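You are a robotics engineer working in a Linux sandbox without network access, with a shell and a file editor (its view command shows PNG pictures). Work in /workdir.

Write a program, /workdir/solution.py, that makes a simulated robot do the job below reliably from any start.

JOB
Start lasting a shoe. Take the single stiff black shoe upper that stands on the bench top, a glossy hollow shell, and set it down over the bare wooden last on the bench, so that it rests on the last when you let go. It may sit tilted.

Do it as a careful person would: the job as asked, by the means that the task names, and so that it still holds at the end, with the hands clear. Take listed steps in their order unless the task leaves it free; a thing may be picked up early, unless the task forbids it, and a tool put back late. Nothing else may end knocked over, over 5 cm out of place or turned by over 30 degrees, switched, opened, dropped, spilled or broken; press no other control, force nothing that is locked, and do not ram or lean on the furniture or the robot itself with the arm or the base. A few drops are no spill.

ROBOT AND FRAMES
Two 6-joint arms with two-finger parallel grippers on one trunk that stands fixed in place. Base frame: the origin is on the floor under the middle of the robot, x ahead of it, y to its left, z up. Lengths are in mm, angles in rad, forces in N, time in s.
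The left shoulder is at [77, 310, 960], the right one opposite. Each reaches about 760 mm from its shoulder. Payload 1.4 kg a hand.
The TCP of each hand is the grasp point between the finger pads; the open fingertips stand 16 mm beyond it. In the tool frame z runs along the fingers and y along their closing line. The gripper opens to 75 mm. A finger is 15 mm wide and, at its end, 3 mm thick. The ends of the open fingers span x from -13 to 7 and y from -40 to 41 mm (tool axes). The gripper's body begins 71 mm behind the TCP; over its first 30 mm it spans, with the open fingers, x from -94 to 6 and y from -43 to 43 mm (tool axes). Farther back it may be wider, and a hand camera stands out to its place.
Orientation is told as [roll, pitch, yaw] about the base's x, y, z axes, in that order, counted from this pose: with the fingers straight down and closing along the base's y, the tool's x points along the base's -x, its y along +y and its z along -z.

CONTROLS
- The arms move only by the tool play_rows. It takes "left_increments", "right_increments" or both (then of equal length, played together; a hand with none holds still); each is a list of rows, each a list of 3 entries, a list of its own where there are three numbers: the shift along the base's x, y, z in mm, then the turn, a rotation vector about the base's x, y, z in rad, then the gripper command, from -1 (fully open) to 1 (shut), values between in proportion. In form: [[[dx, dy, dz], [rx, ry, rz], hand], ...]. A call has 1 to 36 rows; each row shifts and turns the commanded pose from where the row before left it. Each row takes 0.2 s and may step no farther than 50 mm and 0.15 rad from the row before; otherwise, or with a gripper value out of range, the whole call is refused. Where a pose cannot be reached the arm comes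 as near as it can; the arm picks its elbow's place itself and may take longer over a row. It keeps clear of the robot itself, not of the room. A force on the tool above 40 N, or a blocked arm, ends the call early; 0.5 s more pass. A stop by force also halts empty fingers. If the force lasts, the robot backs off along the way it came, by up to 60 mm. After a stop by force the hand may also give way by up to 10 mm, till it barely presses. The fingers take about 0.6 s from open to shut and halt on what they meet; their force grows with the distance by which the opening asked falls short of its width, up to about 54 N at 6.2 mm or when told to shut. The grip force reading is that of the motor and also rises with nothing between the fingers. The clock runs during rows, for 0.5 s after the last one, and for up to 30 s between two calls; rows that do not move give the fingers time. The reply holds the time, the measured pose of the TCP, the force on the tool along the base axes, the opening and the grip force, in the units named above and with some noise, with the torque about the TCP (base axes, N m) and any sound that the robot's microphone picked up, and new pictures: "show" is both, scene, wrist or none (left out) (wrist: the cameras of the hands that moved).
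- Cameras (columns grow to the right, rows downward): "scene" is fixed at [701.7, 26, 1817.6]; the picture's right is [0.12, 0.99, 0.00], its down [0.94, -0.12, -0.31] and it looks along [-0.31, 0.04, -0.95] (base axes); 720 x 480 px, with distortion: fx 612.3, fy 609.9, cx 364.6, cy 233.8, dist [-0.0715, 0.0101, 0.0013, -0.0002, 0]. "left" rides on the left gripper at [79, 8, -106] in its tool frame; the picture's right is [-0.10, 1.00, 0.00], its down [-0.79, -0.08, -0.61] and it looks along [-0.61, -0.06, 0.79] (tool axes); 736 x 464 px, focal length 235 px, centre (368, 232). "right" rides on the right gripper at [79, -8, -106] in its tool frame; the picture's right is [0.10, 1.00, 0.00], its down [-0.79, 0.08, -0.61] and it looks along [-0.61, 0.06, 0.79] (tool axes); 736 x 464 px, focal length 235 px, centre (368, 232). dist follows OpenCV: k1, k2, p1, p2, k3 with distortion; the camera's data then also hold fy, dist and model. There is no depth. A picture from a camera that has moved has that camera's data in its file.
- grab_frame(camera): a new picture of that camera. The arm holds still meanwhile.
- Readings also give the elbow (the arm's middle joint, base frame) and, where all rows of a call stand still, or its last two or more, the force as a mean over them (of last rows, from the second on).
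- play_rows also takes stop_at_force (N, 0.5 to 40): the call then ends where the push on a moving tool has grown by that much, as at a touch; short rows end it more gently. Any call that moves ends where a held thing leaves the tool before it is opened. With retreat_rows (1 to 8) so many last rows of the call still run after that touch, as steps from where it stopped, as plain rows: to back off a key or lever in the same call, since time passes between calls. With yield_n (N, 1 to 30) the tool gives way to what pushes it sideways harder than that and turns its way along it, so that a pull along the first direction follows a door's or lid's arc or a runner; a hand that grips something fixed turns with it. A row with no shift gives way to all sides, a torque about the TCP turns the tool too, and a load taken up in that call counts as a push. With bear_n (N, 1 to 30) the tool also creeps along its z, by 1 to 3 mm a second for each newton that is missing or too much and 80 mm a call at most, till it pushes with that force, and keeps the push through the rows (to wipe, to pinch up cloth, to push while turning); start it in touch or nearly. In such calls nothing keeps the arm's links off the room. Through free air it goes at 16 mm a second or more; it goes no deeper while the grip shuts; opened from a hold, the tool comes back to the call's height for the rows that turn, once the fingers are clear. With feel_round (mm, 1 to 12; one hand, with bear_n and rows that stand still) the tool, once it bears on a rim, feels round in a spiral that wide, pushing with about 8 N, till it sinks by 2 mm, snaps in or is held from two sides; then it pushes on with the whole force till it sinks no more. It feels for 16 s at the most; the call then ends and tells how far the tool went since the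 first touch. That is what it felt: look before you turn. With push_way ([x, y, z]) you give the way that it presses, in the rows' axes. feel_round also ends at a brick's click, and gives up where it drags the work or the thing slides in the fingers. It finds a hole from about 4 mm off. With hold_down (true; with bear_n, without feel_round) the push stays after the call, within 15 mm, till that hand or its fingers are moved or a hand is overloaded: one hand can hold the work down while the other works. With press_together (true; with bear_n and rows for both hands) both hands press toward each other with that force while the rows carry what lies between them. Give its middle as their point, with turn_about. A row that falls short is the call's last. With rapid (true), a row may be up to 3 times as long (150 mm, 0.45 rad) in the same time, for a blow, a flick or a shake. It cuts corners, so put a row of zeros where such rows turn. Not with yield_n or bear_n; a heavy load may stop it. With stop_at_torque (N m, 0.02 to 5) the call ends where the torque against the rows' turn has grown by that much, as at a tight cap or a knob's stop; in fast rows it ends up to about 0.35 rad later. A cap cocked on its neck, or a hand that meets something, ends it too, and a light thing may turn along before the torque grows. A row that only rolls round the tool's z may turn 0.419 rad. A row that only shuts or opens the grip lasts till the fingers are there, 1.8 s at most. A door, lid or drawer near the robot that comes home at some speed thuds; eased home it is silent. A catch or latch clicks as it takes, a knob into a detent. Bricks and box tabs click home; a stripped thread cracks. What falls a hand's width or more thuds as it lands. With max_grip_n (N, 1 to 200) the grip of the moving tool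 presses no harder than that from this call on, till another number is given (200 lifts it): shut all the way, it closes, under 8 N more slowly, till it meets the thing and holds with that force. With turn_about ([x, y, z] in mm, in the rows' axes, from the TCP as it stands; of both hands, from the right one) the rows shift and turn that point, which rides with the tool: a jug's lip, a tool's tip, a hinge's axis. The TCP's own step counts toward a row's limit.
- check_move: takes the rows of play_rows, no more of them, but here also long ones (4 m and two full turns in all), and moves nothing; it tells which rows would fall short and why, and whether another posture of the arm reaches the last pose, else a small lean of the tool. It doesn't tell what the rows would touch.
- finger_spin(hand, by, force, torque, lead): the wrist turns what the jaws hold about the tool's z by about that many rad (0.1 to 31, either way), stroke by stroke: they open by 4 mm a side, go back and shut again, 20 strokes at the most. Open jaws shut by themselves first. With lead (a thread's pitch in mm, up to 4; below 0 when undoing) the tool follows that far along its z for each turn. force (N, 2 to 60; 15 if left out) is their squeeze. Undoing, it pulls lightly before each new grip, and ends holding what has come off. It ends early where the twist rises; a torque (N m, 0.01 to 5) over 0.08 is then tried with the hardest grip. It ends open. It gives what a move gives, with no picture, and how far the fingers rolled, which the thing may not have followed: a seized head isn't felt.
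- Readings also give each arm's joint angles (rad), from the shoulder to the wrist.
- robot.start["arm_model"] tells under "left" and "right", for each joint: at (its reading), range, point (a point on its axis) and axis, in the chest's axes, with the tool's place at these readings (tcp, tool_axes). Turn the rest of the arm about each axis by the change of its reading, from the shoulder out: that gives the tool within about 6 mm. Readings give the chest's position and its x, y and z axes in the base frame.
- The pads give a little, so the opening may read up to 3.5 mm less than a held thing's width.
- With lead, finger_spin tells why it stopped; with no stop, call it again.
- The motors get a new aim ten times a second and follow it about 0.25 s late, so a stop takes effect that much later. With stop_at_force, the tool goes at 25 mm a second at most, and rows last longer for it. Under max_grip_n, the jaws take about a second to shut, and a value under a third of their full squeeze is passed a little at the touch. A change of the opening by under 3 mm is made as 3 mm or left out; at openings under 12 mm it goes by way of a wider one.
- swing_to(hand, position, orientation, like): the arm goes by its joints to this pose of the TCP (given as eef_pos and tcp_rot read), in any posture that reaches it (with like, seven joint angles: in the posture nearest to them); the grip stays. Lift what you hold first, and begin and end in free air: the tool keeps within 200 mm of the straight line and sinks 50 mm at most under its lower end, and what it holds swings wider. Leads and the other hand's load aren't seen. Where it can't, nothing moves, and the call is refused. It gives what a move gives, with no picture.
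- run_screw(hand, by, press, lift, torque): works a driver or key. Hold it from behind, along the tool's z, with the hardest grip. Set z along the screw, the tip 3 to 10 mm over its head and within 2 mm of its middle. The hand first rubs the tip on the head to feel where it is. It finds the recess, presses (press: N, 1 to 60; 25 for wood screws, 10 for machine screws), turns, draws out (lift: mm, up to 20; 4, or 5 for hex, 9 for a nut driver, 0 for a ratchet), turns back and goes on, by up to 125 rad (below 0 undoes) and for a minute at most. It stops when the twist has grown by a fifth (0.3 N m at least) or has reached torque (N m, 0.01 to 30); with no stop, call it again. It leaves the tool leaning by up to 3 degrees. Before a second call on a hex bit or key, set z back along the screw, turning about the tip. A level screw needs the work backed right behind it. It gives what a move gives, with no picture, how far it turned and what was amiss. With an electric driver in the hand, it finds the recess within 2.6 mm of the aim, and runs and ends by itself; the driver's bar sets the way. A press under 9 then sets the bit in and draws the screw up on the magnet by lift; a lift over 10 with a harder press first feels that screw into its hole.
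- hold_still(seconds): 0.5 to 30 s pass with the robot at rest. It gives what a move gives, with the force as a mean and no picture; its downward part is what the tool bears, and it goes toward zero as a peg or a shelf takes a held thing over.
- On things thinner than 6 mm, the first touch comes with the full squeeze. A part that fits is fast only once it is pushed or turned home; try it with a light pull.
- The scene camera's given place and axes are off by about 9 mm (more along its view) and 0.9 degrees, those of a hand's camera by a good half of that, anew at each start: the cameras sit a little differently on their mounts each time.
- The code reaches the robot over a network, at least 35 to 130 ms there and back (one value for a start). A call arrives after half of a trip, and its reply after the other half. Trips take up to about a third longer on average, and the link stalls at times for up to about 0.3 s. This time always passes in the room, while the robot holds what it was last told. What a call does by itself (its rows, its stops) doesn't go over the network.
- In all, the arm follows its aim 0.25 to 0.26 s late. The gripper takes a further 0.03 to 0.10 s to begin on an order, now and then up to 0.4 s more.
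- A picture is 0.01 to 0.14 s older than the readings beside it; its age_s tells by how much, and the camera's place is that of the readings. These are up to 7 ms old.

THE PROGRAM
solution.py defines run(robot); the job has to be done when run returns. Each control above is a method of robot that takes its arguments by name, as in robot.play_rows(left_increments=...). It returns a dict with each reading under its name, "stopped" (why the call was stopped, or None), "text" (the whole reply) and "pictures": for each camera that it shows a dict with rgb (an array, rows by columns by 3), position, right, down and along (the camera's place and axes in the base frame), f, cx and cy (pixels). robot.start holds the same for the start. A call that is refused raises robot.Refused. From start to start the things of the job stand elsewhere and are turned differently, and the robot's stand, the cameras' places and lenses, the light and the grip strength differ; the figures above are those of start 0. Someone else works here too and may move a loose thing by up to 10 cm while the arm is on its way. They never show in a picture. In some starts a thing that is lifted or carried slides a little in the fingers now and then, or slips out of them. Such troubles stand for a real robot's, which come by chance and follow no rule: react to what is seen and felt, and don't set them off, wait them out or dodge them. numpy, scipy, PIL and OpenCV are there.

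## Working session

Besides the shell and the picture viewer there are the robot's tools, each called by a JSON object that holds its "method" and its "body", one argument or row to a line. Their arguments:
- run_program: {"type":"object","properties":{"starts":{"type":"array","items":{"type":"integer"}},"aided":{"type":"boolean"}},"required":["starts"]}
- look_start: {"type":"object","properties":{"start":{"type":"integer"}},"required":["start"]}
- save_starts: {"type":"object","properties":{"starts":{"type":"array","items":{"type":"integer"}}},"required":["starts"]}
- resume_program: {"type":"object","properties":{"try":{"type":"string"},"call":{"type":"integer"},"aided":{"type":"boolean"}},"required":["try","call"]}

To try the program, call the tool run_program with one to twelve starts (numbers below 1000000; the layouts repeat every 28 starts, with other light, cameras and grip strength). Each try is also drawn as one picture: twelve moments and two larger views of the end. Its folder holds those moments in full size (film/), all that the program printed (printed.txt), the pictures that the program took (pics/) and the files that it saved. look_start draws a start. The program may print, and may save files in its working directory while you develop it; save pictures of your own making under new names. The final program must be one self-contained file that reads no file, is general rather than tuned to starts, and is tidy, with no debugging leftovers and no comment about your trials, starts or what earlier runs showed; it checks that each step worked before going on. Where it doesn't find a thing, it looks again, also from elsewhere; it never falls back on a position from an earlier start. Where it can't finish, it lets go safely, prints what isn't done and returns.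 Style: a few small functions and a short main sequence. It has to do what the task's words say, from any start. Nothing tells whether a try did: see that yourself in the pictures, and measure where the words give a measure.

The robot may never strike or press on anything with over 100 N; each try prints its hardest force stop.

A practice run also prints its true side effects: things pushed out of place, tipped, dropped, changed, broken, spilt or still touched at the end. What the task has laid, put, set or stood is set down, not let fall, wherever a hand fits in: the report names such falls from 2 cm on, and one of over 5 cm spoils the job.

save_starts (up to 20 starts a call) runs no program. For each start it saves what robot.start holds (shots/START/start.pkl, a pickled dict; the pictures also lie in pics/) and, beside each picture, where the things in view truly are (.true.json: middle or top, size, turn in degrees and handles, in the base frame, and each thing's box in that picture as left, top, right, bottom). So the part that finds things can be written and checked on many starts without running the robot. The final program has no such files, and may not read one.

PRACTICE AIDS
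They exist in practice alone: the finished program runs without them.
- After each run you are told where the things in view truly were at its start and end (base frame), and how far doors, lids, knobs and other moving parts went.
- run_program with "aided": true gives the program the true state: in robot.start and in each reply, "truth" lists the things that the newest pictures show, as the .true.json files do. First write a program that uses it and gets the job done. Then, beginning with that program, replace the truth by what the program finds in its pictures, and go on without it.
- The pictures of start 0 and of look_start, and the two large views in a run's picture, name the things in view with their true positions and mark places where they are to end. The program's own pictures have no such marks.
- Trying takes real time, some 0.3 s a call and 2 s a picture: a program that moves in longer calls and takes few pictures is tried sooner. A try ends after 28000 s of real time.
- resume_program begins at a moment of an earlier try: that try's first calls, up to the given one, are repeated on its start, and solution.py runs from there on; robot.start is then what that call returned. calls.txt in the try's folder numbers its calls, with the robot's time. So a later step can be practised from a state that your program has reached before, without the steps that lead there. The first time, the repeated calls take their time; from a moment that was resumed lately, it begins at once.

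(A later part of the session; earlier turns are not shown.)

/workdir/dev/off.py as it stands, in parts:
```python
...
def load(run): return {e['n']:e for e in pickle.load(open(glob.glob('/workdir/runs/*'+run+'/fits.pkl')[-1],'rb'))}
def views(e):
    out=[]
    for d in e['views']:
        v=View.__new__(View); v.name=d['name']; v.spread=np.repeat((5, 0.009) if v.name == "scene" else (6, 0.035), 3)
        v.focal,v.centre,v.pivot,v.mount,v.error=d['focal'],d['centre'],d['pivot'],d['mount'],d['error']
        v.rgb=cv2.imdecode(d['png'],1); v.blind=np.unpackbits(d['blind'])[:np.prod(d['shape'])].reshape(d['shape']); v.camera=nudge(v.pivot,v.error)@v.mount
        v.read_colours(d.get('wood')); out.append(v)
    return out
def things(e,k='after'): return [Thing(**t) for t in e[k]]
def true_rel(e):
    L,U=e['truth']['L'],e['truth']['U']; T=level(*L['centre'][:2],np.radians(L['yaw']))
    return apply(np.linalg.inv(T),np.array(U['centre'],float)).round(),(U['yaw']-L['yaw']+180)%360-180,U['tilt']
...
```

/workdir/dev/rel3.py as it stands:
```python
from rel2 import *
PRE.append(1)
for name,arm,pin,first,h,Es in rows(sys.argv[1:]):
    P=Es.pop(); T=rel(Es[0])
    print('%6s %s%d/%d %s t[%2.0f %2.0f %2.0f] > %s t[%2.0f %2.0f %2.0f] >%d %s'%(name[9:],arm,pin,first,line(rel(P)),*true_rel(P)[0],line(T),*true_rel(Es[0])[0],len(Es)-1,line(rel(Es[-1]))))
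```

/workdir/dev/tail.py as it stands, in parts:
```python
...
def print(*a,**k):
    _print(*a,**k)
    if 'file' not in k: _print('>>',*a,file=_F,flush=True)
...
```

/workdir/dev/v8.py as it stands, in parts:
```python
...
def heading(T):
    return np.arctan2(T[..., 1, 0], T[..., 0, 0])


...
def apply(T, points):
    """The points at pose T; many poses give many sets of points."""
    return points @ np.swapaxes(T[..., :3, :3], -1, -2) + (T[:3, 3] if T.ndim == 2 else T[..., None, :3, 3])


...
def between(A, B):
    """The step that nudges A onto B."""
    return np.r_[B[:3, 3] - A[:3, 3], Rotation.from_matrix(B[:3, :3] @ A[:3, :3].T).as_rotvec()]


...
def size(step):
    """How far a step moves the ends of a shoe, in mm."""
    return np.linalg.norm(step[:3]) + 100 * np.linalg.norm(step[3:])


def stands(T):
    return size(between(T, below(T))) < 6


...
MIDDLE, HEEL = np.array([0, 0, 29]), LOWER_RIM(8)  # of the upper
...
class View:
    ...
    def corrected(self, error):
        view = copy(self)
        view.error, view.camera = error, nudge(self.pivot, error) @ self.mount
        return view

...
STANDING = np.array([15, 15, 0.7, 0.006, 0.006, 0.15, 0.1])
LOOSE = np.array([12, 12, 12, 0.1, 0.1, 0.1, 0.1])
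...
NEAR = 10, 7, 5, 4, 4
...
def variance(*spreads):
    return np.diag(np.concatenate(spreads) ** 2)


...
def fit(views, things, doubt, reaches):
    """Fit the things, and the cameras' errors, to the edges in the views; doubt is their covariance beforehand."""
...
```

```bash
cd /workdir/dev && nproc && cat > replay.py <<'EOF'
import os; os.environ['OMP_NUM_THREADS']=os.environ['OPENBLAS_NUM_THREADS']='1'
from off import *
import sys,multiprocessing as mp,importlib
cv2.setNumThreads(1)
RUNS=sorted(glob.glob('/workdir/runs/04[23]*'))
def one(a):
    d,P=a; E=pickle.load(open(d+'/fits.pkl','rb')); last=None; out=[]
    if 'setup' in P: exec(P['setup'],vars(M))
    stop=max(i for i,e in enumerate(E) if e['who']=='settle')
    begin=max(i for i,e in enumerate(E) if e['who']=='survey') if P.get('short',1) else 0
    for e in E[begin:stop+1]:
        if not e['ok']: continue
        V=views(e); U,L=things(e,'before'); U2,L2=things(e)
        if last is None or size(between(last.pose,L2.pose))>25:
            last,U=L2,U2; doubt=variance(STANDING,*(v.spread for v in V)); pivots=[v.pivot for v in V]; errs=np.array(e['errs'])
        if size(between(U.pose,U2.pose))>12: U=U2
        V=[v.corrected(x) for v,x in zip(V,errs)]
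        drift=[v.spread*min(P.get('still',0.02)+size(between(p,v.pivot))/300,0.6) for v,p in zip(V,pivots)]
        D=doubt+variance(P.get('drift',0.03)*STANDING,*drift)
        r=M.fit(V,[U,last],block_diag(variance(STANDING if U.grip is None and stands(U.pose) else LOOSE),D),(14,)+NEAR)
        last,doubt,pivots,errs=r.things[1],r.doubt[7:,7:],[v.pivot for v in V],r.errors
        T=np.linalg.inv(last.pose)@r.things[0].pose
        out.append(np.r_[true_rel(e)[0]-apply(T,MIDDLE),np.degrees(heading(T))-true_rel(e)[1]])
    return np.mean(out[-3:],0)
def test(label,show=False,**P):
    with mp.Pool(maxtasksperchild=1) as p: R=np.array(p.map(one,[(d,P) for d in RUNS],1))
    print(label,'mean',R.mean(0).round(2),'sd',R.std(0).round(2),'dy:',' '.join('%.1f'%v for v in R[:,1]),flush=True)
    return R
if __name__=='__main__':
    print([d.split('start')[1] for d in RUNS])
    test('base')
    test('drift.005',drift=0.005)
    test('drift.005 still.005',drift=0.005,still=0.005)
EOF
time python3 replay.py; python3 rel3.py 042 043
```

```text
2
['133', '141', '143', '144', '145', '146', '148', '151', '161', '234', '236', '252', '147', '149', '153', '155', '156', '157', '159', '160', '162', '163', '165', '167']
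base mean [ 0.71  2.01 -2.71 -1.45] sd [2.04 1.83 2.89 0.83] dy: 5.1 3.4 3.8 0.4 2.8 -0.3 4.0 1.2 3.2 0.6 0.1 -1.8 1.6 2.7 0.9 2.6 2.7 1.5 0.9 4.4 -1.2 5.2 1.9 2.5
drift.005 mean [ 0.85  1.75 -2.82 -1.48] sd [2.09 1.62 2.89 0.89] dy: 4.1 3.0 3.5 0.5 1.8 -0.5 3.5 1.7 2.0 0.2 -0.9 -1.9 1.7 2.9 1.6 2.3 2.4 1.3 0.9 3.2 -0.8 4.7 2.1 2.6
drift.005 still.005 mean [ 0.91  1.68 -2.74 -1.5 ] sd [2.09 1.59 2.99 0.91] dy: 3.9 3.0 3.3 0.5 1.6 -0.5 3.4 1.9 1.6 -0.1 -1.0 -2.0 1.7 2.6 1.7 2.2 2.5 1.3 0.9 2.9 -0.7 4.6 2.1 2.6
   133 l12/0 (15  4.1 47.3|  6 15  2.0) t[23  5 73] > (14  3.4 43.3|  6 16  1.6) t[23  5 69] >4 (14  2.0 42.5|  6 16  1.1)
   141 r12/0 (14  3.5 45.7|  7 16  1.8) t[23  4 71] > (15  2.8 43.6|  6 15  1.8) t[24  3 69] >4 (16  2.8 44.5|  7 16  1.0)
   143 l12/0 (14  5.1 48.7|  7 16  2.2) t[26  5 73] > (14  4.5 42.8|  6 15  1.9) t[26  5 68] >4 (15  4.2 43.5|  6 16  1.8)
   144 r0/0 (13  4.0 46.5|  6 16  2.3) t[21  1 69] > (14  3.5 44.9|  6 16  2.3) t[21  1 68] >4 (15  2.6 45.7| 11 17  2.5)
   145 l15/0 (15  8.2 47.1|  7 15  1.1) t[21  2 77] > (15  9.0 44.5|  8 15  2.6) t[22  4 73] >4 (14  5.9 44.8|  5 17  0.5)
   146 r7/0 (16  4.0 45.1|  6 15  2.0) t[20  1 73] > (16  4.3 44.9|  7 15  2.3) t[21  1 73] >4 (16  5.5 43.8| 13 16  2.6)
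   148 r12/0 (12  4.0 47.9|  8 16  2.3) t[22  3 72] > (12  3.6 44.4|  7 16  2.4) t[21  3 69] >1 (17 11.0 40.9|-19 17  0.4)
   151 r4/0 (12  3.9 46.0|  7 15  2.4) t[23  1 72] > (11  3.9 44.1|  6 16  2.4) t[21  1 70] >4 (12  4.5 45.1|  8 16  3.3)
   161 l12/0 (13  2.9 48.2|  7 16  1.9) t[22  3 73] > (13  2.5 44.3|  6 16  1.9) t[21  3 69] >4 (13  1.3 44.4|  8 16  1.6)
   234 l13/0 (15  6.1 47.2|  7 15  0.9) t[24  4 72] > (14  5.8 45.8|  7 15  1.0) t[24  4 70] >4 (15  4.0 45.6| 10 16  0.7)
   236 l14/0 (14  8.1 49.6|  7 15  2.5) t[23  5 77] > (13  7.6 44.4|  7 15  2.7) t[22  4 72] >4 (13  5.9 45.2|  8 16  1.8)
   252 l13/0 (14  7.6 46.4|  7 15  1.0) t[25  4 71] > (14  7.3 45.5|  6 16  0.9) t[24  3 70] >4 (15  6.1 47.1|  9 16  0.4)
   147 r15/0 (15  7.2 45.4|  7 15  1.5) t[25  6 68] > (15  6.6 44.4|  7 15  1.3) t[25  6 68] >4 (17  6.4 45.0|  7 15  2.3)
   149 r19/0 (14  6.6 44.9|  7 15  1.2) t[23  6 69] > (13  6.4 44.5|  7 15  1.4) t[23  6 69] >3 (15  7.3 43.0|-10 16  1.6)
   153 r1/0 (12  3.7 47.0|  7 16  2.6) t[19  1 70] > (13  3.8 44.6|  7 16  2.8) t[20  0 68] >3 (16 -0.3 45.7| 21 16  2.8)
   155 r11/0 (16  3.9 45.4|  7 15  2.0) t[23  3 71] > (16  4.0 44.5|  7 16  1.9) t[23  3 70] >4 (16  3.6 43.5|  7 17  1.2)
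   156 r12/0 (14  4.8 45.9|  7 16  3.1) t[23  3 70] > (14  4.0 43.5|  6 16  2.8) t[23  3 68] >4 (15  4.4 44.1|  7 16  2.7)
   157 r1/0 (13  4.7 46.0|  6 15  2.5) t[17  3 70] > (13  5.0 45.0|  6 15  2.5) t[17  3 69] >4 (12  4.3 45.1|  5 15  2.0)
   159 r12/0 (13  3.3 47.5|  7 15  2.2) t[23  0 74] > (13  4.8 46.3|  7 15  2.1) t[22  2 73] >4 (14  4.0 44.4|  9 17  0.7)
   160 r18/0 (13  6.5 46.6|  6 15  0.8) t[23  7 69] > (13  6.8 45.5|  7 15  0.8) t[23  7 68] >4 (15  6.3 46.2|  7 15  0.9)
   162 r15/0 (13  7.7 45.8|  7 15  0.8) t[21  3 71] > (14  8.0 44.0|  7 15  0.5) t[22  4 69] >4 (16  8.4 44.9| 12 15  1.1)
   163 l12/0 (14  3.6 45.7|  7 15  2.2) t[23  5 68] > (14  3.3 44.3|  6 15  2.1) t[23  5 67] >4 (15  3.8 45.1| 10 15  1.7)
   165 r1/0 (13  4.1 47.9|  6 16  1.7) t[20  3 72] > (13  4.0 45.3|  6 16  1.8) t[20  3 69] >2 (16 -0.6 45.6| 18 17  1.7)
   167 r10/0 (13  5.4 46.0|  7 16  2.4) t[23  5 69] > (13  5.3 44.8|  7 16  2.7) t[23  5 67] >4 (17  6.4 47.6|  1 17  2.2)
real	0m56.480s
user	1m45.111s
sys	0m2.495s
```

```bash
cd /workdir; ls; ls dev; wc -l dev/main.py; sed -n 1,330p dev/main.py
```

```text
dev
pics
runs
shots
solution.py
start0
D.npy
a.png
abs.py
aff.py
arm.py
b.png
bias.py
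brief.py
broom.py
build.sh
clear.py
clear2.py
data.py
deep.py
depth.py
errs.py
ex1.py
ex2.py
exp.py
exp_deep.py
exp_keep.py
exp_light.py
exp_loop.py
exp_press.py
exp_rep.py
exp_trouble.py
fing.py
fitshape.py
fitshape2.py
fr.py
g.png
gcheck.py
gives.py
grip.py
hang.py
heel.py
heel2.py
hook.py
kin.py
la.png
la_C.npy
la_C2.npy
la_cams.pkl
la_mesh.npy
la_mesh2.npy
m0.png
m1.png
main.py
main_v1.py
main_v2.py
main_v3.py
mont.py
off.py
p14.py
plan0.py
plans.py
reach.py
rel2.py
rel3.py
rep.py
replay.py
rest.py
right.py
rows.py
sdf.npy
show.py
sim.py
strip.py
t.py
t1.py
t2.py
tail.py
tilt.py
up.png
up_C.npy
up_C2.npy
up_cams.pkl
up_mesh.npy
up_mesh2.npy
v4.py
v5.py
v6.py
v7.py
v8.py
vis0.py
wd.py
why.py
why2.py
zoom.py
zstat.py
974 dev/main.py
"""Set the stiff black shoe upper down over the wooden last, toe over toe.

Both things are found by fitting their outlines to the pictures. One hand pinches the
upper's wall at the opening and carries it while the other hand's camera watches. Where
no single pinch reaches both places, the upper is set on the bench and taken anew.
Poses are 4 x 4 matrices in the base frame; a thing's own x runs from heel to toe.
"""
from contextlib import suppress
from copy import copy
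from dataclasses import dataclass, replace
from itertools import combinations, product

import cv2
import numpy as np
from scipy.interpolate import CubicSpline
from scipy.linalg import block_diag
from scipy.ndimage import map_coordinates, zoom
from scipy.spatial import KDTree
from scipy.spatial.transform import Rotation

BENCH = 800.0            # height of the bench top
LOW = 30.0               # the upper travels this far over bare bench
BACK_ROW = 135.0         # height kept over the things at the back of the bench
JAWS_APART = 0.33        # gripper command for an opening of 25 mm
GRIP_FORCE = 15          # N
ENOUGH = 0.04            # the least margin to a joint's limit with which a move is planned, in rad
ROUNDS = 14              # of looking and moving the upper, at the most
SIDE = {"left": 1, "right": -1}


class Setback(Exception):
    """A step did not work out."""


# ---------------------------------------------------------------- poses

def pose(position=(0, 0, 0), turn=(0, 0, 0)):
    """A pose from a position and a rotation vector or matrix."""
    T = np.eye(4)
    T[:3, :3] = (Rotation.from_matrix if np.ndim(turn) == 2 else Rotation.from_rotvec)(turn).as_matrix()
    T[:3, 3] = position
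    return T


def level(x, y, yaw):
    """The pose of a thing standing on the bench; arrays give many poses."""
    T = np.tile(np.eye(4), np.broadcast(x, y, yaw).shape + (1, 1))
    T[..., 0, 0], T[..., 0, 1], T[..., 1, 0], T[..., 1, 1] = np.cos(yaw), -np.sin(yaw), np.sin(yaw), np.cos(yaw)
    T[..., 0, 3], T[..., 1, 3], T[..., 2, 3] = x, y, BENCH
    return T


def heading(T):
    return np.arctan2(T[..., 1, 0], T[..., 0, 0])


def below(T):
    """The pose on the bench under T."""
    return level(T[..., 0, 3], T[..., 1, 3], heading(T))


def apply(T, points):
    """The points at pose T; many poses give many sets of points."""
    return points @ np.swapaxes(T[..., :3, :3], -1, -2) + (T[:3, 3] if T.ndim == 2 else T[..., None, :3, 3])


def nudge(T, step):
    """T shifted and turned about its own origin; step is a shift and a rotation vector."""
    return pose(T[:3, 3] + step[:3], pose(turn=step[3:])[:3, :3] @ T[:3, :3])


def between(A, B):
    """The step that nudges A onto B."""
    return np.r_[B[:3, 3] - A[:3, 3], Rotation.from_matrix(B[:3, :3] @ A[:3, :3].T).as_rotvec()]


def raised(T, height):
    T = T.copy()
    T[..., 2, 3] += height
    return T


def size(step):
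    """How far a step moves the ends of a shoe, in mm."""
    return np.linalg.norm(step[:3]) + 100 * np.linalg.norm(step[3:])


def stands(T):
    return size(between(T, below(T))) < 6


def unit(v):
    return v / np.linalg.norm(v)


# ---------------------------------------------------------------- shapes

# The upper's wall runs straight from its lower rim to its top rim: 16 stations from the toe round the left.
LOWER_RIM, TOP_RIM = (CubicSpline(range(17), rim + rim[:1], bc_type="periodic") for rim in (
    [(122, -4, 1), (108, 20, 2), (82, 41, 2), (46, 61, 2), (6, 76, 1), (-29, 81, 2), (-73, 68, 5),
     (-109, 39, 5), (-122, -3, 4), (-113, -46, 6), (-81, -75, 10), (-44, -81, 19), (-8, -73, 27),
     (41, -60, 20), (78, -47, 10), (109, -26, 3)],
    [(39, -3, 35), (34, 10, 38), (24, 20, 40), (7, 28, 43), (-13, 31, 48), (-35, 29, 52), (-61, 22, 53),
     (-85, 10, 56), (-95, -6, 58), (-86, -22, 56), (-64, -37, 52), (-35, -46, 51), (-8, -48, 46),
     (15, -43, 42), (32, -31, 37), (39, -16, 35)]))

# Cross-sections of the last: x, its lean, middle y, half width, its taper, bottom z, top z.
LAST_SECTIONS = np.array([
    (-117, 7, 2, 0, 0, 4, 63), (-115, 10, 2, 15, 8, 3, 76), (-98, 3, 1, 31, 18, -2, 79),
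    (-63, 0, 0, 34, 19, -4, 79), (-22, 4, -4, 34, 18, -3, 75), (10, 0, -3, 40, 17, -4, 58),
    (44, 0, 0, 44, 9, -6, 40), (81, 1, 2, 39, 8, -3, 31), (107, 1, 3, 30, 5, -2, 26),
    (116, 0, 3, 19, 7, 4, 20), (117, 0, 5, 1, 0, 11, 11)])

# The outline of a finger as its hand's camera sees it, from the pad's face round the tip to its back.
FINGER = np.array([(-39, 1.7, -24), (-23, 0.3, -7.5), (-5.3, 0.5, 16.8), (6.9, 0.3, 16.3), (7.8, 2.8, 14.7),
                   (8.5, 7, -12.5), (8, 16, -33)])

MIDDLE, HEEL = np.array([0, 0, 29]), LOWER_RIM(8)  # of the upper
SEAT = pose((14, 5.9, 46), (0.11, 0.27, 0.01))  # the upper resting on the last, in the last's frame
SET_WITHIN = np.array([2.2, 1.2, 2.2, 0.025, 0.03, 0.035])  # how closely it is set there


def upper_mesh():
    s, t = np.arange(64) / 4, np.linspace(0, 1, 4)[:, None, None]
    return (1 - t) * LOWER_RIM(s) + t * TOP_RIM(s)


def last_mesh():
    sections = CubicSpline(range(11), LAST_SECTIONS, bc_type="natural")(np.linspace(0, 10, 31))
    x, lean, y, width, taper, bottom, top = sections.T[..., None]
    around = np.arange(20) * np.pi / 10
    across, up = (np.sign(v) * np.abs(v) ** 0.7 for v in (np.cos(around), np.sin(around)))
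    t = (1 + up) / 2
    return np.stack([x + lean * t, y + (width - taper * t) * across, np.maximum(bottom + (top - bottom) * t, 0)], -1)


def box(xs, ys, zs):
    return np.array(list(product(xs, ys, zs)), float)


def hand_parts(opening):
    """Convex pieces of a hand in its tool frame: fingers, body, wrist and camera."""
    neck = box((-22, 6), (0, 7), (-10,))
    finger = np.r_[neck, box((-7, 7), (0, 3), (16,))], np.r_[neck, box((-88, 0), (0, 26), (-57, -71))]
    return [(part + (0, opening / 2, 0)) * (1, side, 1) for part in finger for side in (1, -1)] + [
        box((-90, 4), (-44, 44), (-71, -101)), box((-85, -3), (-40, 40), (-101, -210)),
        box((-20, 40, 100), (-14, 14), (-100, -130))]


def pinch(station, lean, face):
    """The tool's pose on the upper with the wall between the pads, leaning along the wall."""
    down = LOWER_RIM(station) - TOP_RIM(station)
    normal = unit(np.cross(down, 0.7 * TOP_RIM(station, 1) + 0.3 * LOWER_RIM(station, 1)))
    down = unit(np.cross(TOP_RIM(station, 1), normal))
    y, z = face * normal, apply(pose(turn=normal * lean), down)
    return pose(TOP_RIM(station) + down * (3 + 8 * np.cos(lean)) - 8 * z, np.c_[np.cross(y, z), y, z])


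def clearance(thing, tools):
    """How near the open hand comes to the thing at each of these tool poses, up to 15 mm."""
    points = apply(np.linalg.inv(thing.pose) @ tools, HAND_SKIN)
    return np.minimum(SKIN[thing.name].query(points, distance_upper_bound=15)[0].min(-1), 15)


def room(thing, tools):
    """The least clearance on the way into each of these pinches."""
    return np.min([clearance(thing, tools @ pose((0, 0, -back))) for back in (0, 12, 24)], 0)


def open_pinches():
    """The pinches that the open hand can slide into, with their room and their give."""
    choices = np.array(list(product(GIVE, np.radians(range(-50, 41, 10)), (1, -1))))
    pinches = np.array([pinch(*choice) for choice in choices])
    gaps = room(Thing("upper", np.eye(4)), pinches)
    return pinches[gaps > 7.5], gaps[gaps > 7.5], np.array([GIVE[station] for station in choices[gaps > 7.5, 0]])


@dataclass(frozen=True)
class Thing:
    """The upper or the last. Pinched at grip, the upper flattens along the closing line by the share give."""

    name: str
    pose: np.ndarray
    grip: np.ndarray = None
    give: float = 0.0

    def surface(self):
        points = apply(self.pose, MESH[self.name])
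        return points + self.give * self.flattening(points)

    def flattening(self, points):
        if self.grip is None:
            return 0 * points
        _, across, _, origin = (self.pose @ self.grip)[:3].T
        return ((origin - points) @ across)[..., None] * across


MESH = {"upper": upper_mesh(), "last": last_mesh()}
SKIN = {name: KDTree(zoom(np.concatenate([mesh, mesh[:, :1]], 1), (60 / len(mesh), 3, 1), order=1).reshape(-1, 3))
        for name, mesh in MESH.items()}
RIM, HAND = LOWER_RIM(range(16)), np.concatenate(hand_parts(25))
HAND_SKIN = np.concatenate([np.linspace(a, b, int(np.linalg.norm(a - b) / 6) + 2)
                            for part in hand_parts(25)[:5] for a, b in combinations(part, 2)])

# Stations at which the wall may be pinched, and the share by which that flattens the upper.
GIVE = {3.9: 0, 5.4: 0, 10.5: 0, 3.5: 0.12, 4.5: 0.3, 5: 0.3, 6: 0.3, 6.5: 0.3, 9: 0.3, 9.7: 0.12, 11: 0.2, 11.5: 0.2}
PINCHES, PINCH_ROOM, PINCH_GIVE = open_pinches()
STAND_OFF = pose((0, 0, -42))    # from a pinch: the fingertips just clear of the rim
LOOK_OFF = pose((-20, 0, -95))   # from a pinch: the upper in full view of the hand's camera


# ---------------------------------------------------------------- arms

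class Arm:
    """One arm. Its methods take true poses; error is what the pictures add to its readings."""

    UPRIGHT = np.array([-0.14, -0.45, 1.71, 1.21, 0.96, -0.63])  # drawn back, the fingers before the wall
    REST = np.array([-0.14, -0.45, 1.71, 1.51, 0.96, -0.63])  # drawn back, the camera on the bench
    SLACK = np.array([25, 25, 25, 0.07, 0.07, 0.07])  # the most that the soft joints trail their command
    FRICTION = np.array([4, 12, 6, 5, 4, 4]) / 1000  # how far friction keeps each joint behind its command
    GAUGE = 264.0, 245.0, 60.0, 73.9  # upper arm, forearm, its offset, wrist

    def __init__(self, robot, name):
        self.robot, self.name, self.side = robot, name, SIDE[name]
        self.limits = np.delete(robot.start["arm_model"][name]["range"], 2, 0)
        self.shoulder = np.array([60.0, 300.0 * self.side, 960.0])
        self.reading, self.error, self.grip = robot.start, np.zeros(6), -1.0
        self.load = None  # from reaching for the upper till drawn back from it: the tool's pose on it
        self.command, self.lag = self.read(), np.zeros(6)

    def read(self):
        turn = Rotation.from_euler("xyz", self.reading[self.name + "_tcp_rot"]).as_matrix()
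        return pose(self.reading[self.name + "_eef_pos"], turn @ np.diag([-1, 1, -1]))

    def tool(self):
        return nudge(self.read(), self.error)

    def solve(self, T):
        """Joint angles for tool poses, and their least margin to a limit (negative: out of reach)."""
        upper, fore, offset, hand = self.GAUGE
        x, y, z = (T[..., :3, k] for k in range(3))
        wrist = T[..., :3, 3] - 44 * x - 166.3 * z - self.shoulder
        swing = np.arctan2(wrist[..., 1], wrist[..., 0])
        c, s = np.cos(swing), np.sin(swing)
        dip = np.arctan2(-z[..., 2], z[..., 0] * c + z[..., 1] * s)
        yaw = np.arcsin(np.clip(z[..., 1] * c - z[..., 0] * s, -1, 1))
        up = np.stack([c * np.sin(dip), s * np.sin(dip), np.cos(dip)], -1)
        roll = np.arctan2((y * up).sum(-1), -(x * up).sum(-1))
        out = np.hypot(wrist[..., 0], wrist[..., 1]) - 20 - hand * np.cos(dip)
        high = wrist[..., 2] + hand * np.sin(dip)
        lower = np.hypot(fore, offset)
        spare = upper + lower - 8 - np.hypot(out, high)  # the elbow is never quite straightened
        span = upper + lower - 8 - np.maximum(spare, 0)
        lift = np.arctan2(out, high) - np.arccos(np.clip((upper**2 + span**2 - lower**2) / (2 * upper * span), -1, 1))
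        bend = np.arccos(np.clip((span**2 - upper**2 - lower**2) / (2 * upper * lower), -1, 1)) + np.arctan2(offset, fore)
        q = np.stack([-self.side * swing, lift, bend, dip + np.pi / 2 - lift - bend,
                      np.pi / 2 + self.side * yaw, -self.side * roll], -1)
        margin = np.minimum(q - self.limits[:, 0], self.limits[:, 1] - q).min(-1)
        return q, np.minimum(margin - 0.02, spare / 150)

    def forward(self, q):
        upper, fore, offset, hand = self.GAUGE
        return (pose(self.shoulder, (0, 0, -self.side * q[0])) @ pose((20, 0, 0), (0, q[1], 0))
                @ pose((0, 0, upper), (0, q[2] - np.pi / 2, 0)) @ pose((fore, 0, offset), (0, q[3], 0))
                @ pose((hand, 0, 0), (0, 0, self.side * (q[4] - np.pi / 2)))
                @ pose(turn=(-self.side * q[5], 0, 0)) @ pose((166.3, 0, -44), (0, np.pi / 2, 0)))

    def within_limits(self, q):
        return np.clip(q, self.limits[:, 0] + 0.02, self.limits[:, 1] - 0.02)

    def nearest(self, T):
        """T, or a pose near it that the arm can take."""
        return self.forward(self.within_limits(self.solve(T)[0]))

    def play(self, commands, pace, **options):
        """Send the tool through commanded poses, pace mm a row at the most."""
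        rows = []
        for T in map(self.nearest, commands):
            step = between(self.command, T)
            count = max(1, int(np.ceil(max(np.linalg.norm(step[:3]), 300 * np.linalg.norm(step[3:])) / pace)))
            rows += [[(step[:3] / count).tolist(), (step[3:] / count).tolist(), self.grip]] * count
            self.lag = np.clip(self.lag + self.solve(T)[0] - self.solve(self.command)[0], -self.FRICTION, self.FRICTION)
            self.command = T
        for first in range(0, len(rows), 36):
            self.reading = self.robot.play_rows(**{self.name + "_increments": rows[first:first + 36]}, **options)
            if self.reading["stopped"] or "out of reach" in self.reading["text"]:
                self.command = self.read()
                raise Setback(f"the {self.name} arm was stopped: {self.reading['stopped'] or 'out of reach'}")

    def move(self, poses, pace=25):
        """Move through true poses, as steps from where the tool is now; joints that turn back are led by their friction."""
        slack = np.clip(between(self.read(), self.command), -self.SLACK, self.SLACK)
        aims = np.array([nudge(T, slack - self.error) for T in (self.tool(), *poses)])
        q, lag, commands = self.solve(aims)[0], self.lag, []
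        for k, turn in enumerate(np.diff(q, axis=0)):
            lag = np.clip(lag + 4 * turn, -self.FRICTION, self.FRICTION)
            lead = between(self.forward(q[k]), self.forward(q[k] + lag - self.lag))
            commands += [nudge(T, lead) for T in aims[k + (k > 0):k + 2]]
        self.play(commands, pace)

    def creep(self, T):
        """Move straight to a true pose, in short legs that each make good the one before."""
        start = self.tool()
        step = between(start, T)
        for share in np.linspace(0, 1, int(size(step) / 14) + 2)[1:]:
            self.move([nudge(start, share * step)], 5)

    def swing(self, q):
        """Move by the joints, through free air."""
        start, q = self.solve(self.command)[0], self.within_limits(q)
        way = np.array([self.forward(v) for v in np.linspace(start, q, int(np.abs(q - start).max() / 0.07) + 2)])
        lowest = apply(way, HAND)[..., 2].min(-1)
        self.play(raised(way, np.maximum(lowest[[0, -1]].min() - lowest, 0))[1:], 42)

    def jaws(self, grip):
        self.grip = grip
        self.play([self.command] * 3, 1, max_grip_n=GRIP_FORCE)

    def opening(self):
        return self.reading[self.name + "_grip_width"]

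    def holds(self):
        return self.grip == 1 and self.opening() > 0.25 and self.reading[self.name + "_grasp_force"] > 4

    def parts(self):
        """Convex pieces of the hand and the forearm, in the base frame."""
        parts = [apply(self.tool(), part) for part in hand_parts(self.opening())]
        link = box((-45, 45), (-45, 45), (-45, 60))
        return parts + [np.r_[link + self.reading[self.name + "_elbow"], link + apply(self.tool(), np.array([-44, 0, -200]))]]
```

```bash
cd /workdir; sed -n 330,680p dev/main.py
```

```text
# ---------------------------------------------------------------- pictures

def camera_pose(picture):
    return pose(picture["position"], np.c_[picture["right"], picture["down"], picture["along"]])


def sample(image, pixels, order=0):
    return map_coordinates(image, [pixels[..., 1], pixels[..., 0]], order=order, mode="nearest")


class View:
    """A picture with its camera. The camera rides on pivot, which is off by error."""

    def __init__(self, name, picture, pivot, mount, error, arms, wood):
        self.name, self.spread = name, np.repeat((5, 0.009) if name == "scene" else (6, 0.035), 3)
        self.focal = np.array([picture["f"], picture.get("fy", picture["f"])])
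        self.centre = np.array([picture["cx"], picture["cy"]])
        self.rgb = picture["rgb"]
        if "dist" in picture:
            lens = np.r_[np.c_[np.diag(self.focal), self.centre], [[0, 0, 1]]]
            self.rgb = cv2.undistort(self.rgb, lens, np.array(picture["dist"], float))
        self.pivot, self.mount, self.error, self.camera = pivot, mount, error, nudge(pivot, error) @ mount
        self.blind = np.zeros(self.rgb.shape[:2], np.uint8)
        for part in (part for arm in arms for part in arm.parts()):
            pixels, depth = self.project(part)
            if depth.min() > 15:
                cv2.fillConvexPoly(self.blind, cv2.convexHull(pixels.astype(np.int32)), 1)
        self.blind = cv2.dilate(self.blind, np.ones((15, 15)))
        self.read_colours(wood)

    def corrected(self, error):
        view = copy(self)
        view.error, view.camera = error, nudge(self.pivot, error) @ self.mount
        return view

    def project(self, points):
        local = (points - self.camera[:3, 3]) @ self.camera[:3, :3]
        return local[..., :2] / np.maximum(local[..., 2:], 10) * self.focal + self.centre, local[..., 2]

    def sees(self, pixels):
        inside = (pixels > 3).all(-1) & (pixels < np.array(self.blind.shape[::-1]) - 4).all(-1)
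        return inside & (sample(self.blind, pixels) == 0)

    def read_colours(self, wood):
        """Maps of what looks like the upper, the last and bare bench, judged against the bench's colour, wood."""
        logs = np.log(cv2.GaussianBlur(self.rgb.astype(np.float32), (0, 0), 0.8) + 8)
        if wood is None:
            pixels = self.project(box(range(430, 640, 7), range(-400, 400, 7), (BENCH,)))[0]
            bench = logs[tuple(pixels[self.sees(pixels)].astype(int).T[::-1])]
            if len(bench) < 20:
                raise Setback("the bench is out of view")
            wood = np.median(bench[bench[:, 0] > np.percentile(bench[:, 0], 85) - 0.6], 0)
        self.wood = wood
        red, green, blue = np.moveaxis(logs - wood, -1, 0)
        yellow = green - 0.62 * red - 0.38 * blue
        self.cue = {
            "upper": np.clip(1.15 - 1.15 * np.exp(red), 0, 1) * np.clip(0.25 + (blue - red) / 0.55, 0, 1),
            "last": np.clip(yellow / 0.05, 0, 1) * np.clip((red + 0.9) / 0.4, 0, 1) * np.clip((red - blue + 0.25) / 0.15, 0, 1)}
        bare = (np.abs(cv2.blur(yellow, (5, 5))) < 0.025) & (np.abs(red - blue) < 0.18) & (red > -0.7)
        self.bare = cv2.medianBlur(bare.astype(np.uint8), 9)

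    def draw(self, thing):
        """The thing's depth picture: infinite beside it."""
        pixels, depth = self.project(thing.surface())
        corners = np.dstack([8 * pixels, depth])
        beside = np.roll(corners, -1, 1)
        quads = np.stack([corners[:-1], beside[:-1], beside[1:], corners[1:]], 2).reshape(-1, 4, 3)
        quads = quads[quads[..., 2].min(1) > 10]
        outlines, depth = np.round(quads[..., :2]).astype(np.int32), quads[..., 2].mean(1)
        image = np.full(self.blind.shape, np.inf, np.float32)
        for k in np.argsort(-depth):
            cv2.fillConvexPoly(image, outlines[k], float(depth[k]), 8, 3)
        return image

    def outline(self, thing, depths):
        """The pieces of the thing's outline in sight: middle in space and in the picture, outward normal, length."""
        name, points = thing.name, thing.surface()
        pixels, depth = self.project(points)
        beside = np.roll(pixels, -1, 1)
        a, b = beside[1:] - pixels[:-1], pixels[1:] - beside[:-1]
        facing = np.sign(a[..., 0] * b[..., 1] - a[..., 1] * b[..., 0])
        ring, rib = np.diff(np.pad(facing, ((1, 1), (0, 0))), axis=0) != 0, facing != np.roll(facing, 1, 1)
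        ends = np.r_[points[ring], points[:-1][rib]], np.r_[np.roll(points, -1, 1)[ring], points[1:][rib]]
        middle, run = (ends[0] + ends[1]) / 2, self.project(ends[1])[0] - self.project(ends[0])[0]
        pixels, depth = self.project(middle)
        length = np.linalg.norm(run, axis=1) + 1e-9
        normal = run[:, ::-1] * (1, -1) / length[:, None]
        covered = [np.isfinite(sample(depths[name], pixels + s * normal)).astype(int) for s in (-2, 2)]
        normal *= (covered[0] - covered[1])[:, None]
        keep = normal.any(1) & (length > 0.5) & (depth > 18) & self.sees(pixels)
        for other in set(depths) - {name}:
            for s in (-3, 3):
                keep &= sample(depths[other], pixels + s * normal) > depth
        return middle[keep], pixels[keep], normal[keep], length[keep]

    def edges(self, cue, pixels, normal, reach):
        """How far along each normal the cue falls off, and how clearly."""
        half = max(2, reach // 5)
        steps = np.arange(-reach - half, reach + half + 1)
        line, along = pixels[:, None] + steps[:, None] * normal[:, None], (normal[:, ::-1] * (1, -1))[:, None]
        profile = np.mean([sample(cue, line + s * along, 1) for s in (-1.5, 0, 1.5)], 0)
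        drop = sum(np.roll(profile, s, 1) - np.roll(profile, -s, 1) for s in range(1, half + 1))[:, half:-half] / half
        steps = steps[half:-half]
        best = np.clip(np.argmax(drop * np.exp(-0.7 * (steps / reach) ** 2), 1), 1, len(steps) - 2)
        before, peak, after = (drop[np.arange(len(best)), best + s] for s in (-1, 0, 1))
        return steps[best] + np.clip((after - before) / np.maximum(4 * peak - 2 * before - 2 * after, 1e-3), -0.5, 0.5), peak

    def slope(self, points, normal):
        """Pixels moved along the normals for each mm that the points move."""
        local = (points - self.camera[:3, 3]) @ self.camera[:3, :3]
        scaled = normal * self.focal / local[:, 2:]
        return np.c_[scaled, -(scaled * local[:, :2]).sum(1) / local[:, 2]] @ self.camera[:3, :3].T

    def match(self, thing, reach):
        """Slide the thing's silhouette over the picture: the best score, and the thing moved on the bench to match."""
        mask = np.isfinite(self.draw(thing))[::2, ::2].astype(np.float32)
        band = cv2.dilate(mask, np.ones((9, 9))) - mask
        if mask.sum() < 30:
            return 0.0, thing
        x, y, w, h = cv2.boundingRect((mask + band).astype(np.uint8))
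        score, r = 0, reach // 2
        for part, image in ((mask, self.cue[thing.name] - 0.5), (band, 0.5 - np.maximum(*self.cue.values()))):
            image = np.pad(np.where(self.blind, 0, image)[::2, ::2], r).astype(np.float32)
            score = score + cv2.matchTemplate(image[y:y + h + 2 * r, x:x + w + 2 * r], part[y:y + h, x:x + w] / part.sum(), cv2.TM_CCORR)
        _, best, _, at = cv2.minMaxLoc(score)
        middle = thing.pose[:3, 3] + (0, 0, 30)
        pixel = self.project(middle)[0] + 2 * (np.array(at) - r)
        ray = self.camera[:3, :3] @ np.r_[(pixel - self.centre) / self.focal, 1]
        shift = self.camera[:3, 3] + ray * (middle[2] - self.camera[2, 3]) / min(ray[2], -0.05) - middle
        return best, replace(thing, pose=pose(shift * (1, 1, 0)) @ thing.pose)


# How far a thing may be off: its shift, turn and give.
STANDING = np.array([15, 15, 0.7, 0.006, 0.006, 0.15, 0.1])
LOOSE = np.array([12, 12, 12, 0.1, 0.1, 0.1, 0.1])

# How far edges are sought in each pass of a fit, in pixels.
NEAR = 10, 7, 5, 4, 4
FARTHER = 20, 20, 14, *NEAR
FAR = 30, 30, 30, 20, 20, 14, 14, 10, 10, 7, *NEAR


def variance(*spreads):
    return np.diag(np.concatenate(spreads) ** 2)


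def true_mount(view, opening):
    """Where a hand's camera sits on its tool, told by the outline of the fingers before the pale wall."""
    grey = np.log(cv2.GaussianBlur(view.rgb.mean(2), (0, 0), 0.8) + 8)
    dark = np.clip((np.percentile(grey, 80) - grey) / 0.9, 0, 1)
    sides = np.array([(1, 1, 1), (1, -1, 1)])[:, None, None]
    points, ahead = (apply(view.pivot, (sides * (FINGER[:-1] + t[:, None, None] * np.diff(FINGER, axis=0) + (0, opening / 2, 0))
                                        ).reshape(-1, 3)) for t in np.linspace(0.15, 0.85, 5) + [[0], [0.01]])
    error, side = np.zeros(6), np.repeat((1, -1), len(points) // 2)[:, None]
    for reach in (16, 16, 10, 6, 4):
        pixels = view.project(points)[0]
        run = view.project(ahead)[0] - pixels
        normal = side * run[:, ::-1] * (1, -1) / np.linalg.norm(run, axis=1, keepdims=True)
        off, clear = view.edges(dark, pixels, normal, reach)
        slope, weight = view.slope(points, normal), np.clip(clear / 0.3, 0, 1) ** 2 / (1 + (off / (0.3 * reach)) ** 2)
        error = error - np.r_[np.linalg.solve(slope.T * weight @ slope + 0.3 * np.eye(3), slope.T * weight @ off + 0.3 * error[:3]), 0, 0, 0]
        view = view.corrected(error)
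    return np.linalg.inv(view.pivot) @ view.camera


@dataclass
class Fit:
    """The things and the cameras' errors that explain some views."""

    things: list
    errors: np.ndarray
    doubt: np.ndarray     # their covariance
    matched: np.ndarray   # mm of outline, by thing and view
    in_sight: np.ndarray

    def share(self, n):
        """How much of a thing's outline matches in its worst view; short stretches count for little."""
        return ((self.matched[n] + 100) / (self.in_sight[n] + 100)).min()

    def or_better(self, other, n, gain):
        return other if other.share(n) > self.share(n) and other.matched[n].sum() > self.matched[n].sum() + gain else self


def fit(views, things, doubt, reaches):
    """Fit the things, and the cameras' errors, to the edges in the views; doubt is their covariance beforehand."""
    guesses, split = things, 7 * len(things)
    prior = np.linalg.inv(doubt)
    total, support = np.zeros(len(prior)), np.zeros((2, len(things), len(views)))
    errors = first = np.array([view.error for view in views])
    for reach in reaches:
        matrix, vector = prior, -prior @ total
        for v, view in enumerate(views):
            view = view.corrected(errors[v])
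            depths = {thing.name: view.draw(thing) for thing in things}
            for n, thing in enumerate(things):
                points, pixels, normal, length = view.outline(thing, depths)
                per_mm = view.focal[0] / view.project(points)[1]
                grain = np.maximum(0.8 * per_mm, 1)  # pixels to a step of the search: close edges are sought farther
                off, clear = view.edges(view.cue[thing.name], pixels, normal * grain[:, None], reach)
                slope, noise = view.slope(points, normal / grain[:, None]), np.hypot(1, per_mm) / grain
                weight = np.clip(clear / 0.3, 0, 1) ** 2 * length / grain / 20 / noise**2 / (1 + (off / (0.3 * reach)) ** 2)
                rows = np.zeros((len(points), len(prior)))
                rows[:, 7 * n:7 * n + 7] = np.c_[slope, np.cross(points - thing.pose[:3, 3], slope),
                                                 (slope * thing.flattening(points)).sum(1) / (1 - thing.give)]
                rows[:, split + 6 * v:split + 6 * v + 6] = -np.c_[slope, np.cross(points - view.pivot[:3, 3], slope)]
                matrix, vector = matrix + rows.T @ (rows * weight[:, None]), vector + rows.T @ (weight * off)
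                support[:, n, v] = (length / per_mm)[(np.abs(off) < 1.8 * noise) & (clear > 0.15)].sum(), (length / per_mm).sum()
        total += np.linalg.solve(matrix, vector)
        things = [replace(thing, pose=nudge(thing.pose, step[:6]), give=np.clip(thing.give + step[6], 0, 0.6))
                  for thing, step in zip(guesses, total[:split].reshape(-1, 7))]
        errors = first + total[split:].reshape(-1, 6)
    return Fit(things, errors, np.linalg.inv(matrix), *support)


def search(views, name, spread=STANDING):
    """Seek a thing anywhere on the bench, in one view after the other; None if it is in none."""
    for view in views:
        xs, pitch = ((520,), 180) if view.name == "scene" else (range(400, 700, 70), 70)
        reach = 2 * int(0.36 * pitch * view.focal[0] / (view.camera[2, 3] - BENCH))
        guesses = level(*box(xs, range(-450, 451, pitch), np.arange(24) * np.pi / 12).T)
        tried, best = [], (0, None)
        for _, thing in sorted((view.match(Thing(name, T), reach) for T in guesses), key=lambda match: -match[0]):
            if len(tried) < 6 and all(size(between(thing.pose, T)) > 60 for T in tried):
                tried.append(thing.pose)
                found = fit([view], [thing], variance(spread, view.spread), NEAR)
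                matched, in_sight = found.matched.sum(), found.in_sight.sum()
                score = view.corrected(found.errors[0]).match(found.things[0], 2)[0] + matched / (in_sight + 100)
                on_bench = (np.abs(found.things[0].pose[:2, 3] - (550, 0)) < (250, 600)).all()
                if on_bench and matched > max(250, 0.68 * in_sight) and score > best[0]:
                    best = score, found.things[0]
        if best[1]:
            return best[1]


def leanings(T):
    """The ways in which the upper may lie on the last or lean against it, over the place and heading of T."""
    for pitch, roll in product((0.22, -0.15), (0, 0.65, -0.4)):
        turn = Rotation.from_euler("xyz", (roll, pitch, 0)).as_matrix()
        yield Thing("upper", below(T) @ pose((50 * pitch, -25 * roll, 24 + 70 * pitch + 9 * abs(roll)), turn))


# ---------------------------------------------------------------- what is known

class Cell:
    """The arms, the cameras and what they have shown of the bench."""

    def __init__(self, robot):
        self.robot, self.arms = robot, {name: Arm(robot, name) for name in SIDE}
        self.told = {"scene": np.eye(4)} | {name: np.linalg.inv(arm.read()) @ camera_pose(robot.start["pictures"][name])
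                                            for name, arm in self.arms.items()}
        self.mounts = dict(self.told)  # each camera's pose on its pivot, as told and as found
        self.errors = {"scene": np.zeros(6)} | {name: arm.error for name, arm in self.arms.items()}
        self.wood = {}  # the bench's colour in each camera, as seen at the latest survey
        self.upper = self.last = None
        self.pivots = self.doubt = None  # at the latest fit: the cameras' pivots, the covariance of the last and the errors
        self.misses = 0  # surveys that have failed in a row
        self.trim = 0.0  # mm by which the seat is moved across the last, away from where the upper has slid off
        self.tried = np.zeros(2 * len(PINCHES))  # how often each arm has used each pinch: a second try goes another way

    def view(self, name):
        picture = self.robot.grab_frame(camera=name)["pictures"][name]
        pivot = camera_pose(picture) @ np.linalg.inv(self.told[name])
        view = View(name, picture, pivot, self.mounts[name], self.errors[name].copy(), self.arms.values(), self.wood.get(name))
        self.wood[name] = view.wood
        return view

    def views(self):
        return [self.view(name) for name in self.errors]

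    def calibrate(self):
        for name, arm in self.arms.items():
            arm.swing(arm.UPRIGHT)
            self.mounts[name] = true_mount(self.view(name), arm.opening())

    def follow(self, views, guesses, reaches=FARTHER):
        """Fit the upper from the first guess that matches well, and the last, which is sought anew if it has been moved."""
        drift = [view.spread * min(0.02 + size(between(pivot, view.pivot)) / 300, 0.6) for view, pivot in zip(views, self.pivots)]
        doubt, best = self.doubt + variance(0.03 * STANDING, *drift), None

        def fitted(upper, last=None):
            spread = variance(STANDING if upper.grip is None and stands(upper.pose) else LOOSE)
            rest = block_diag(variance(STANDING), doubt[7:, 7:]) if last else doubt
            return fit(views, [upper, last or self.last], block_diag(spread, rest), reaches)

        for upper in guesses:
            best = best.or_better(fitted(upper), 0, 40) if best else fitted(upper)
            if best.share(0) > 0.8:
                break
        if best and best.share(1) < 0.8:
            best = best.or_better(fitted(best.things[0], self.last), 1, 150)
        if best and best.share(1) < 0.55:
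            best = best.or_better(fitted(best.things[0], search(views, "last") or self.last), 1, 150)
        if not best or best.share(0) < 0.6 or best.matched[0].sum() < 300:
            raise Setback("the upper was not found")
        if best.share(1) < 0.4 and best.in_sight[1].max() > 300:
            raise Setback("the last was not found")
        (self.upper, self.last), self.doubt, self.pivots = best.things, best.doubt[7:, 7:], [view.pivot for view in views]
        for name, error in zip(self.errors, best.errors):
            self.errors[name][:] = error

    def gap(self, points):
        """How far these points are from the last, seen from above."""
        x, y, _ = np.moveaxis(apply(np.linalg.inv(self.last.pose), points), -1, 0)
        return np.hypot(np.maximum(np.abs(x) - 80, 0), y) - 45

    def at_rest(self, T):
        """The loose upper at about this pose: flat on the bench unless the last can bear it."""
        return Thing("upper", below(T) if stands(T) or self.gap(apply(T, RIM)).min() > 10 else T)

    def whereabouts(self, views):
        """Guesses at the loose upper: where it was just seen, wherever it shows standing or tilted, then on the last."""
        if self.upper:
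            yield self.at_rest(self.upper.pose)
        for found in filter(None, (search(views, "upper", spread) for spread in (STANDING, LOOSE))):
            yield found
            yield from (self.at_rest(thing.pose) for thing in leanings(found.pose))
        yield from leanings(self.last.pose)

    def survey(self):
        """Find both things and the free strip of the bench, with the arms out of the way; after a miss, from elsewhere."""
        afresh, aside = self.misses or not self.last, (0, 0.25, -0.25)[self.misses % 3]
        self.misses += 1
        for arm in self.arms.values():
            arm.swing(arm.REST + (aside, 0, 0, 0, 0, 0))
        for error in self.errors.values() if afresh else ():
            error[:] = 0
        self.wood.clear()
        views = self.views()
        if afresh:
            self.pivots, self.doubt = [view.pivot for view in views], variance(STANDING, *(view.spread for view in views))
            self.last = search(views, "last") or self.last
        if not self.last:
            raise Setback("the last was not found")
        self.follow(views, self.whereabouts(views), FAR if afresh else FARTHER)
        self.map_bench(views[0].corrected(self.errors["scene"]))
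        self.misses = 0

    def map_bench(self, view):
        """Mark where the bench is free, and the near and far edge of the free strip."""
        covered = np.isfinite(view.draw(self.upper)) | np.isfinite(view.draw(self.last))
        self.overview, self.free = view, view.bare | cv2.dilate(covered.astype(np.uint8), np.ones((21, 21)))
        xs = np.arange(250, 900, 5)
        pixels = view.project(box(xs, range(-330, 331, 5), (BENCH,)).reshape(len(xs), -1, 3))[0]
        seen = view.sees(pixels)
        taken = xs[(sample(self.free, pixels) & seen).sum(1) <= 0.85 * seen.sum(1)]
        middle = (self.upper.pose[0, 3] + self.last.pose[0, 3]) / 2
        self.near, self.far = taken[taken < middle].max(initial=xs[0]), taken[taken > middle].min(initial=xs[-1])

    def headroom(self, points, over_last=True):
```

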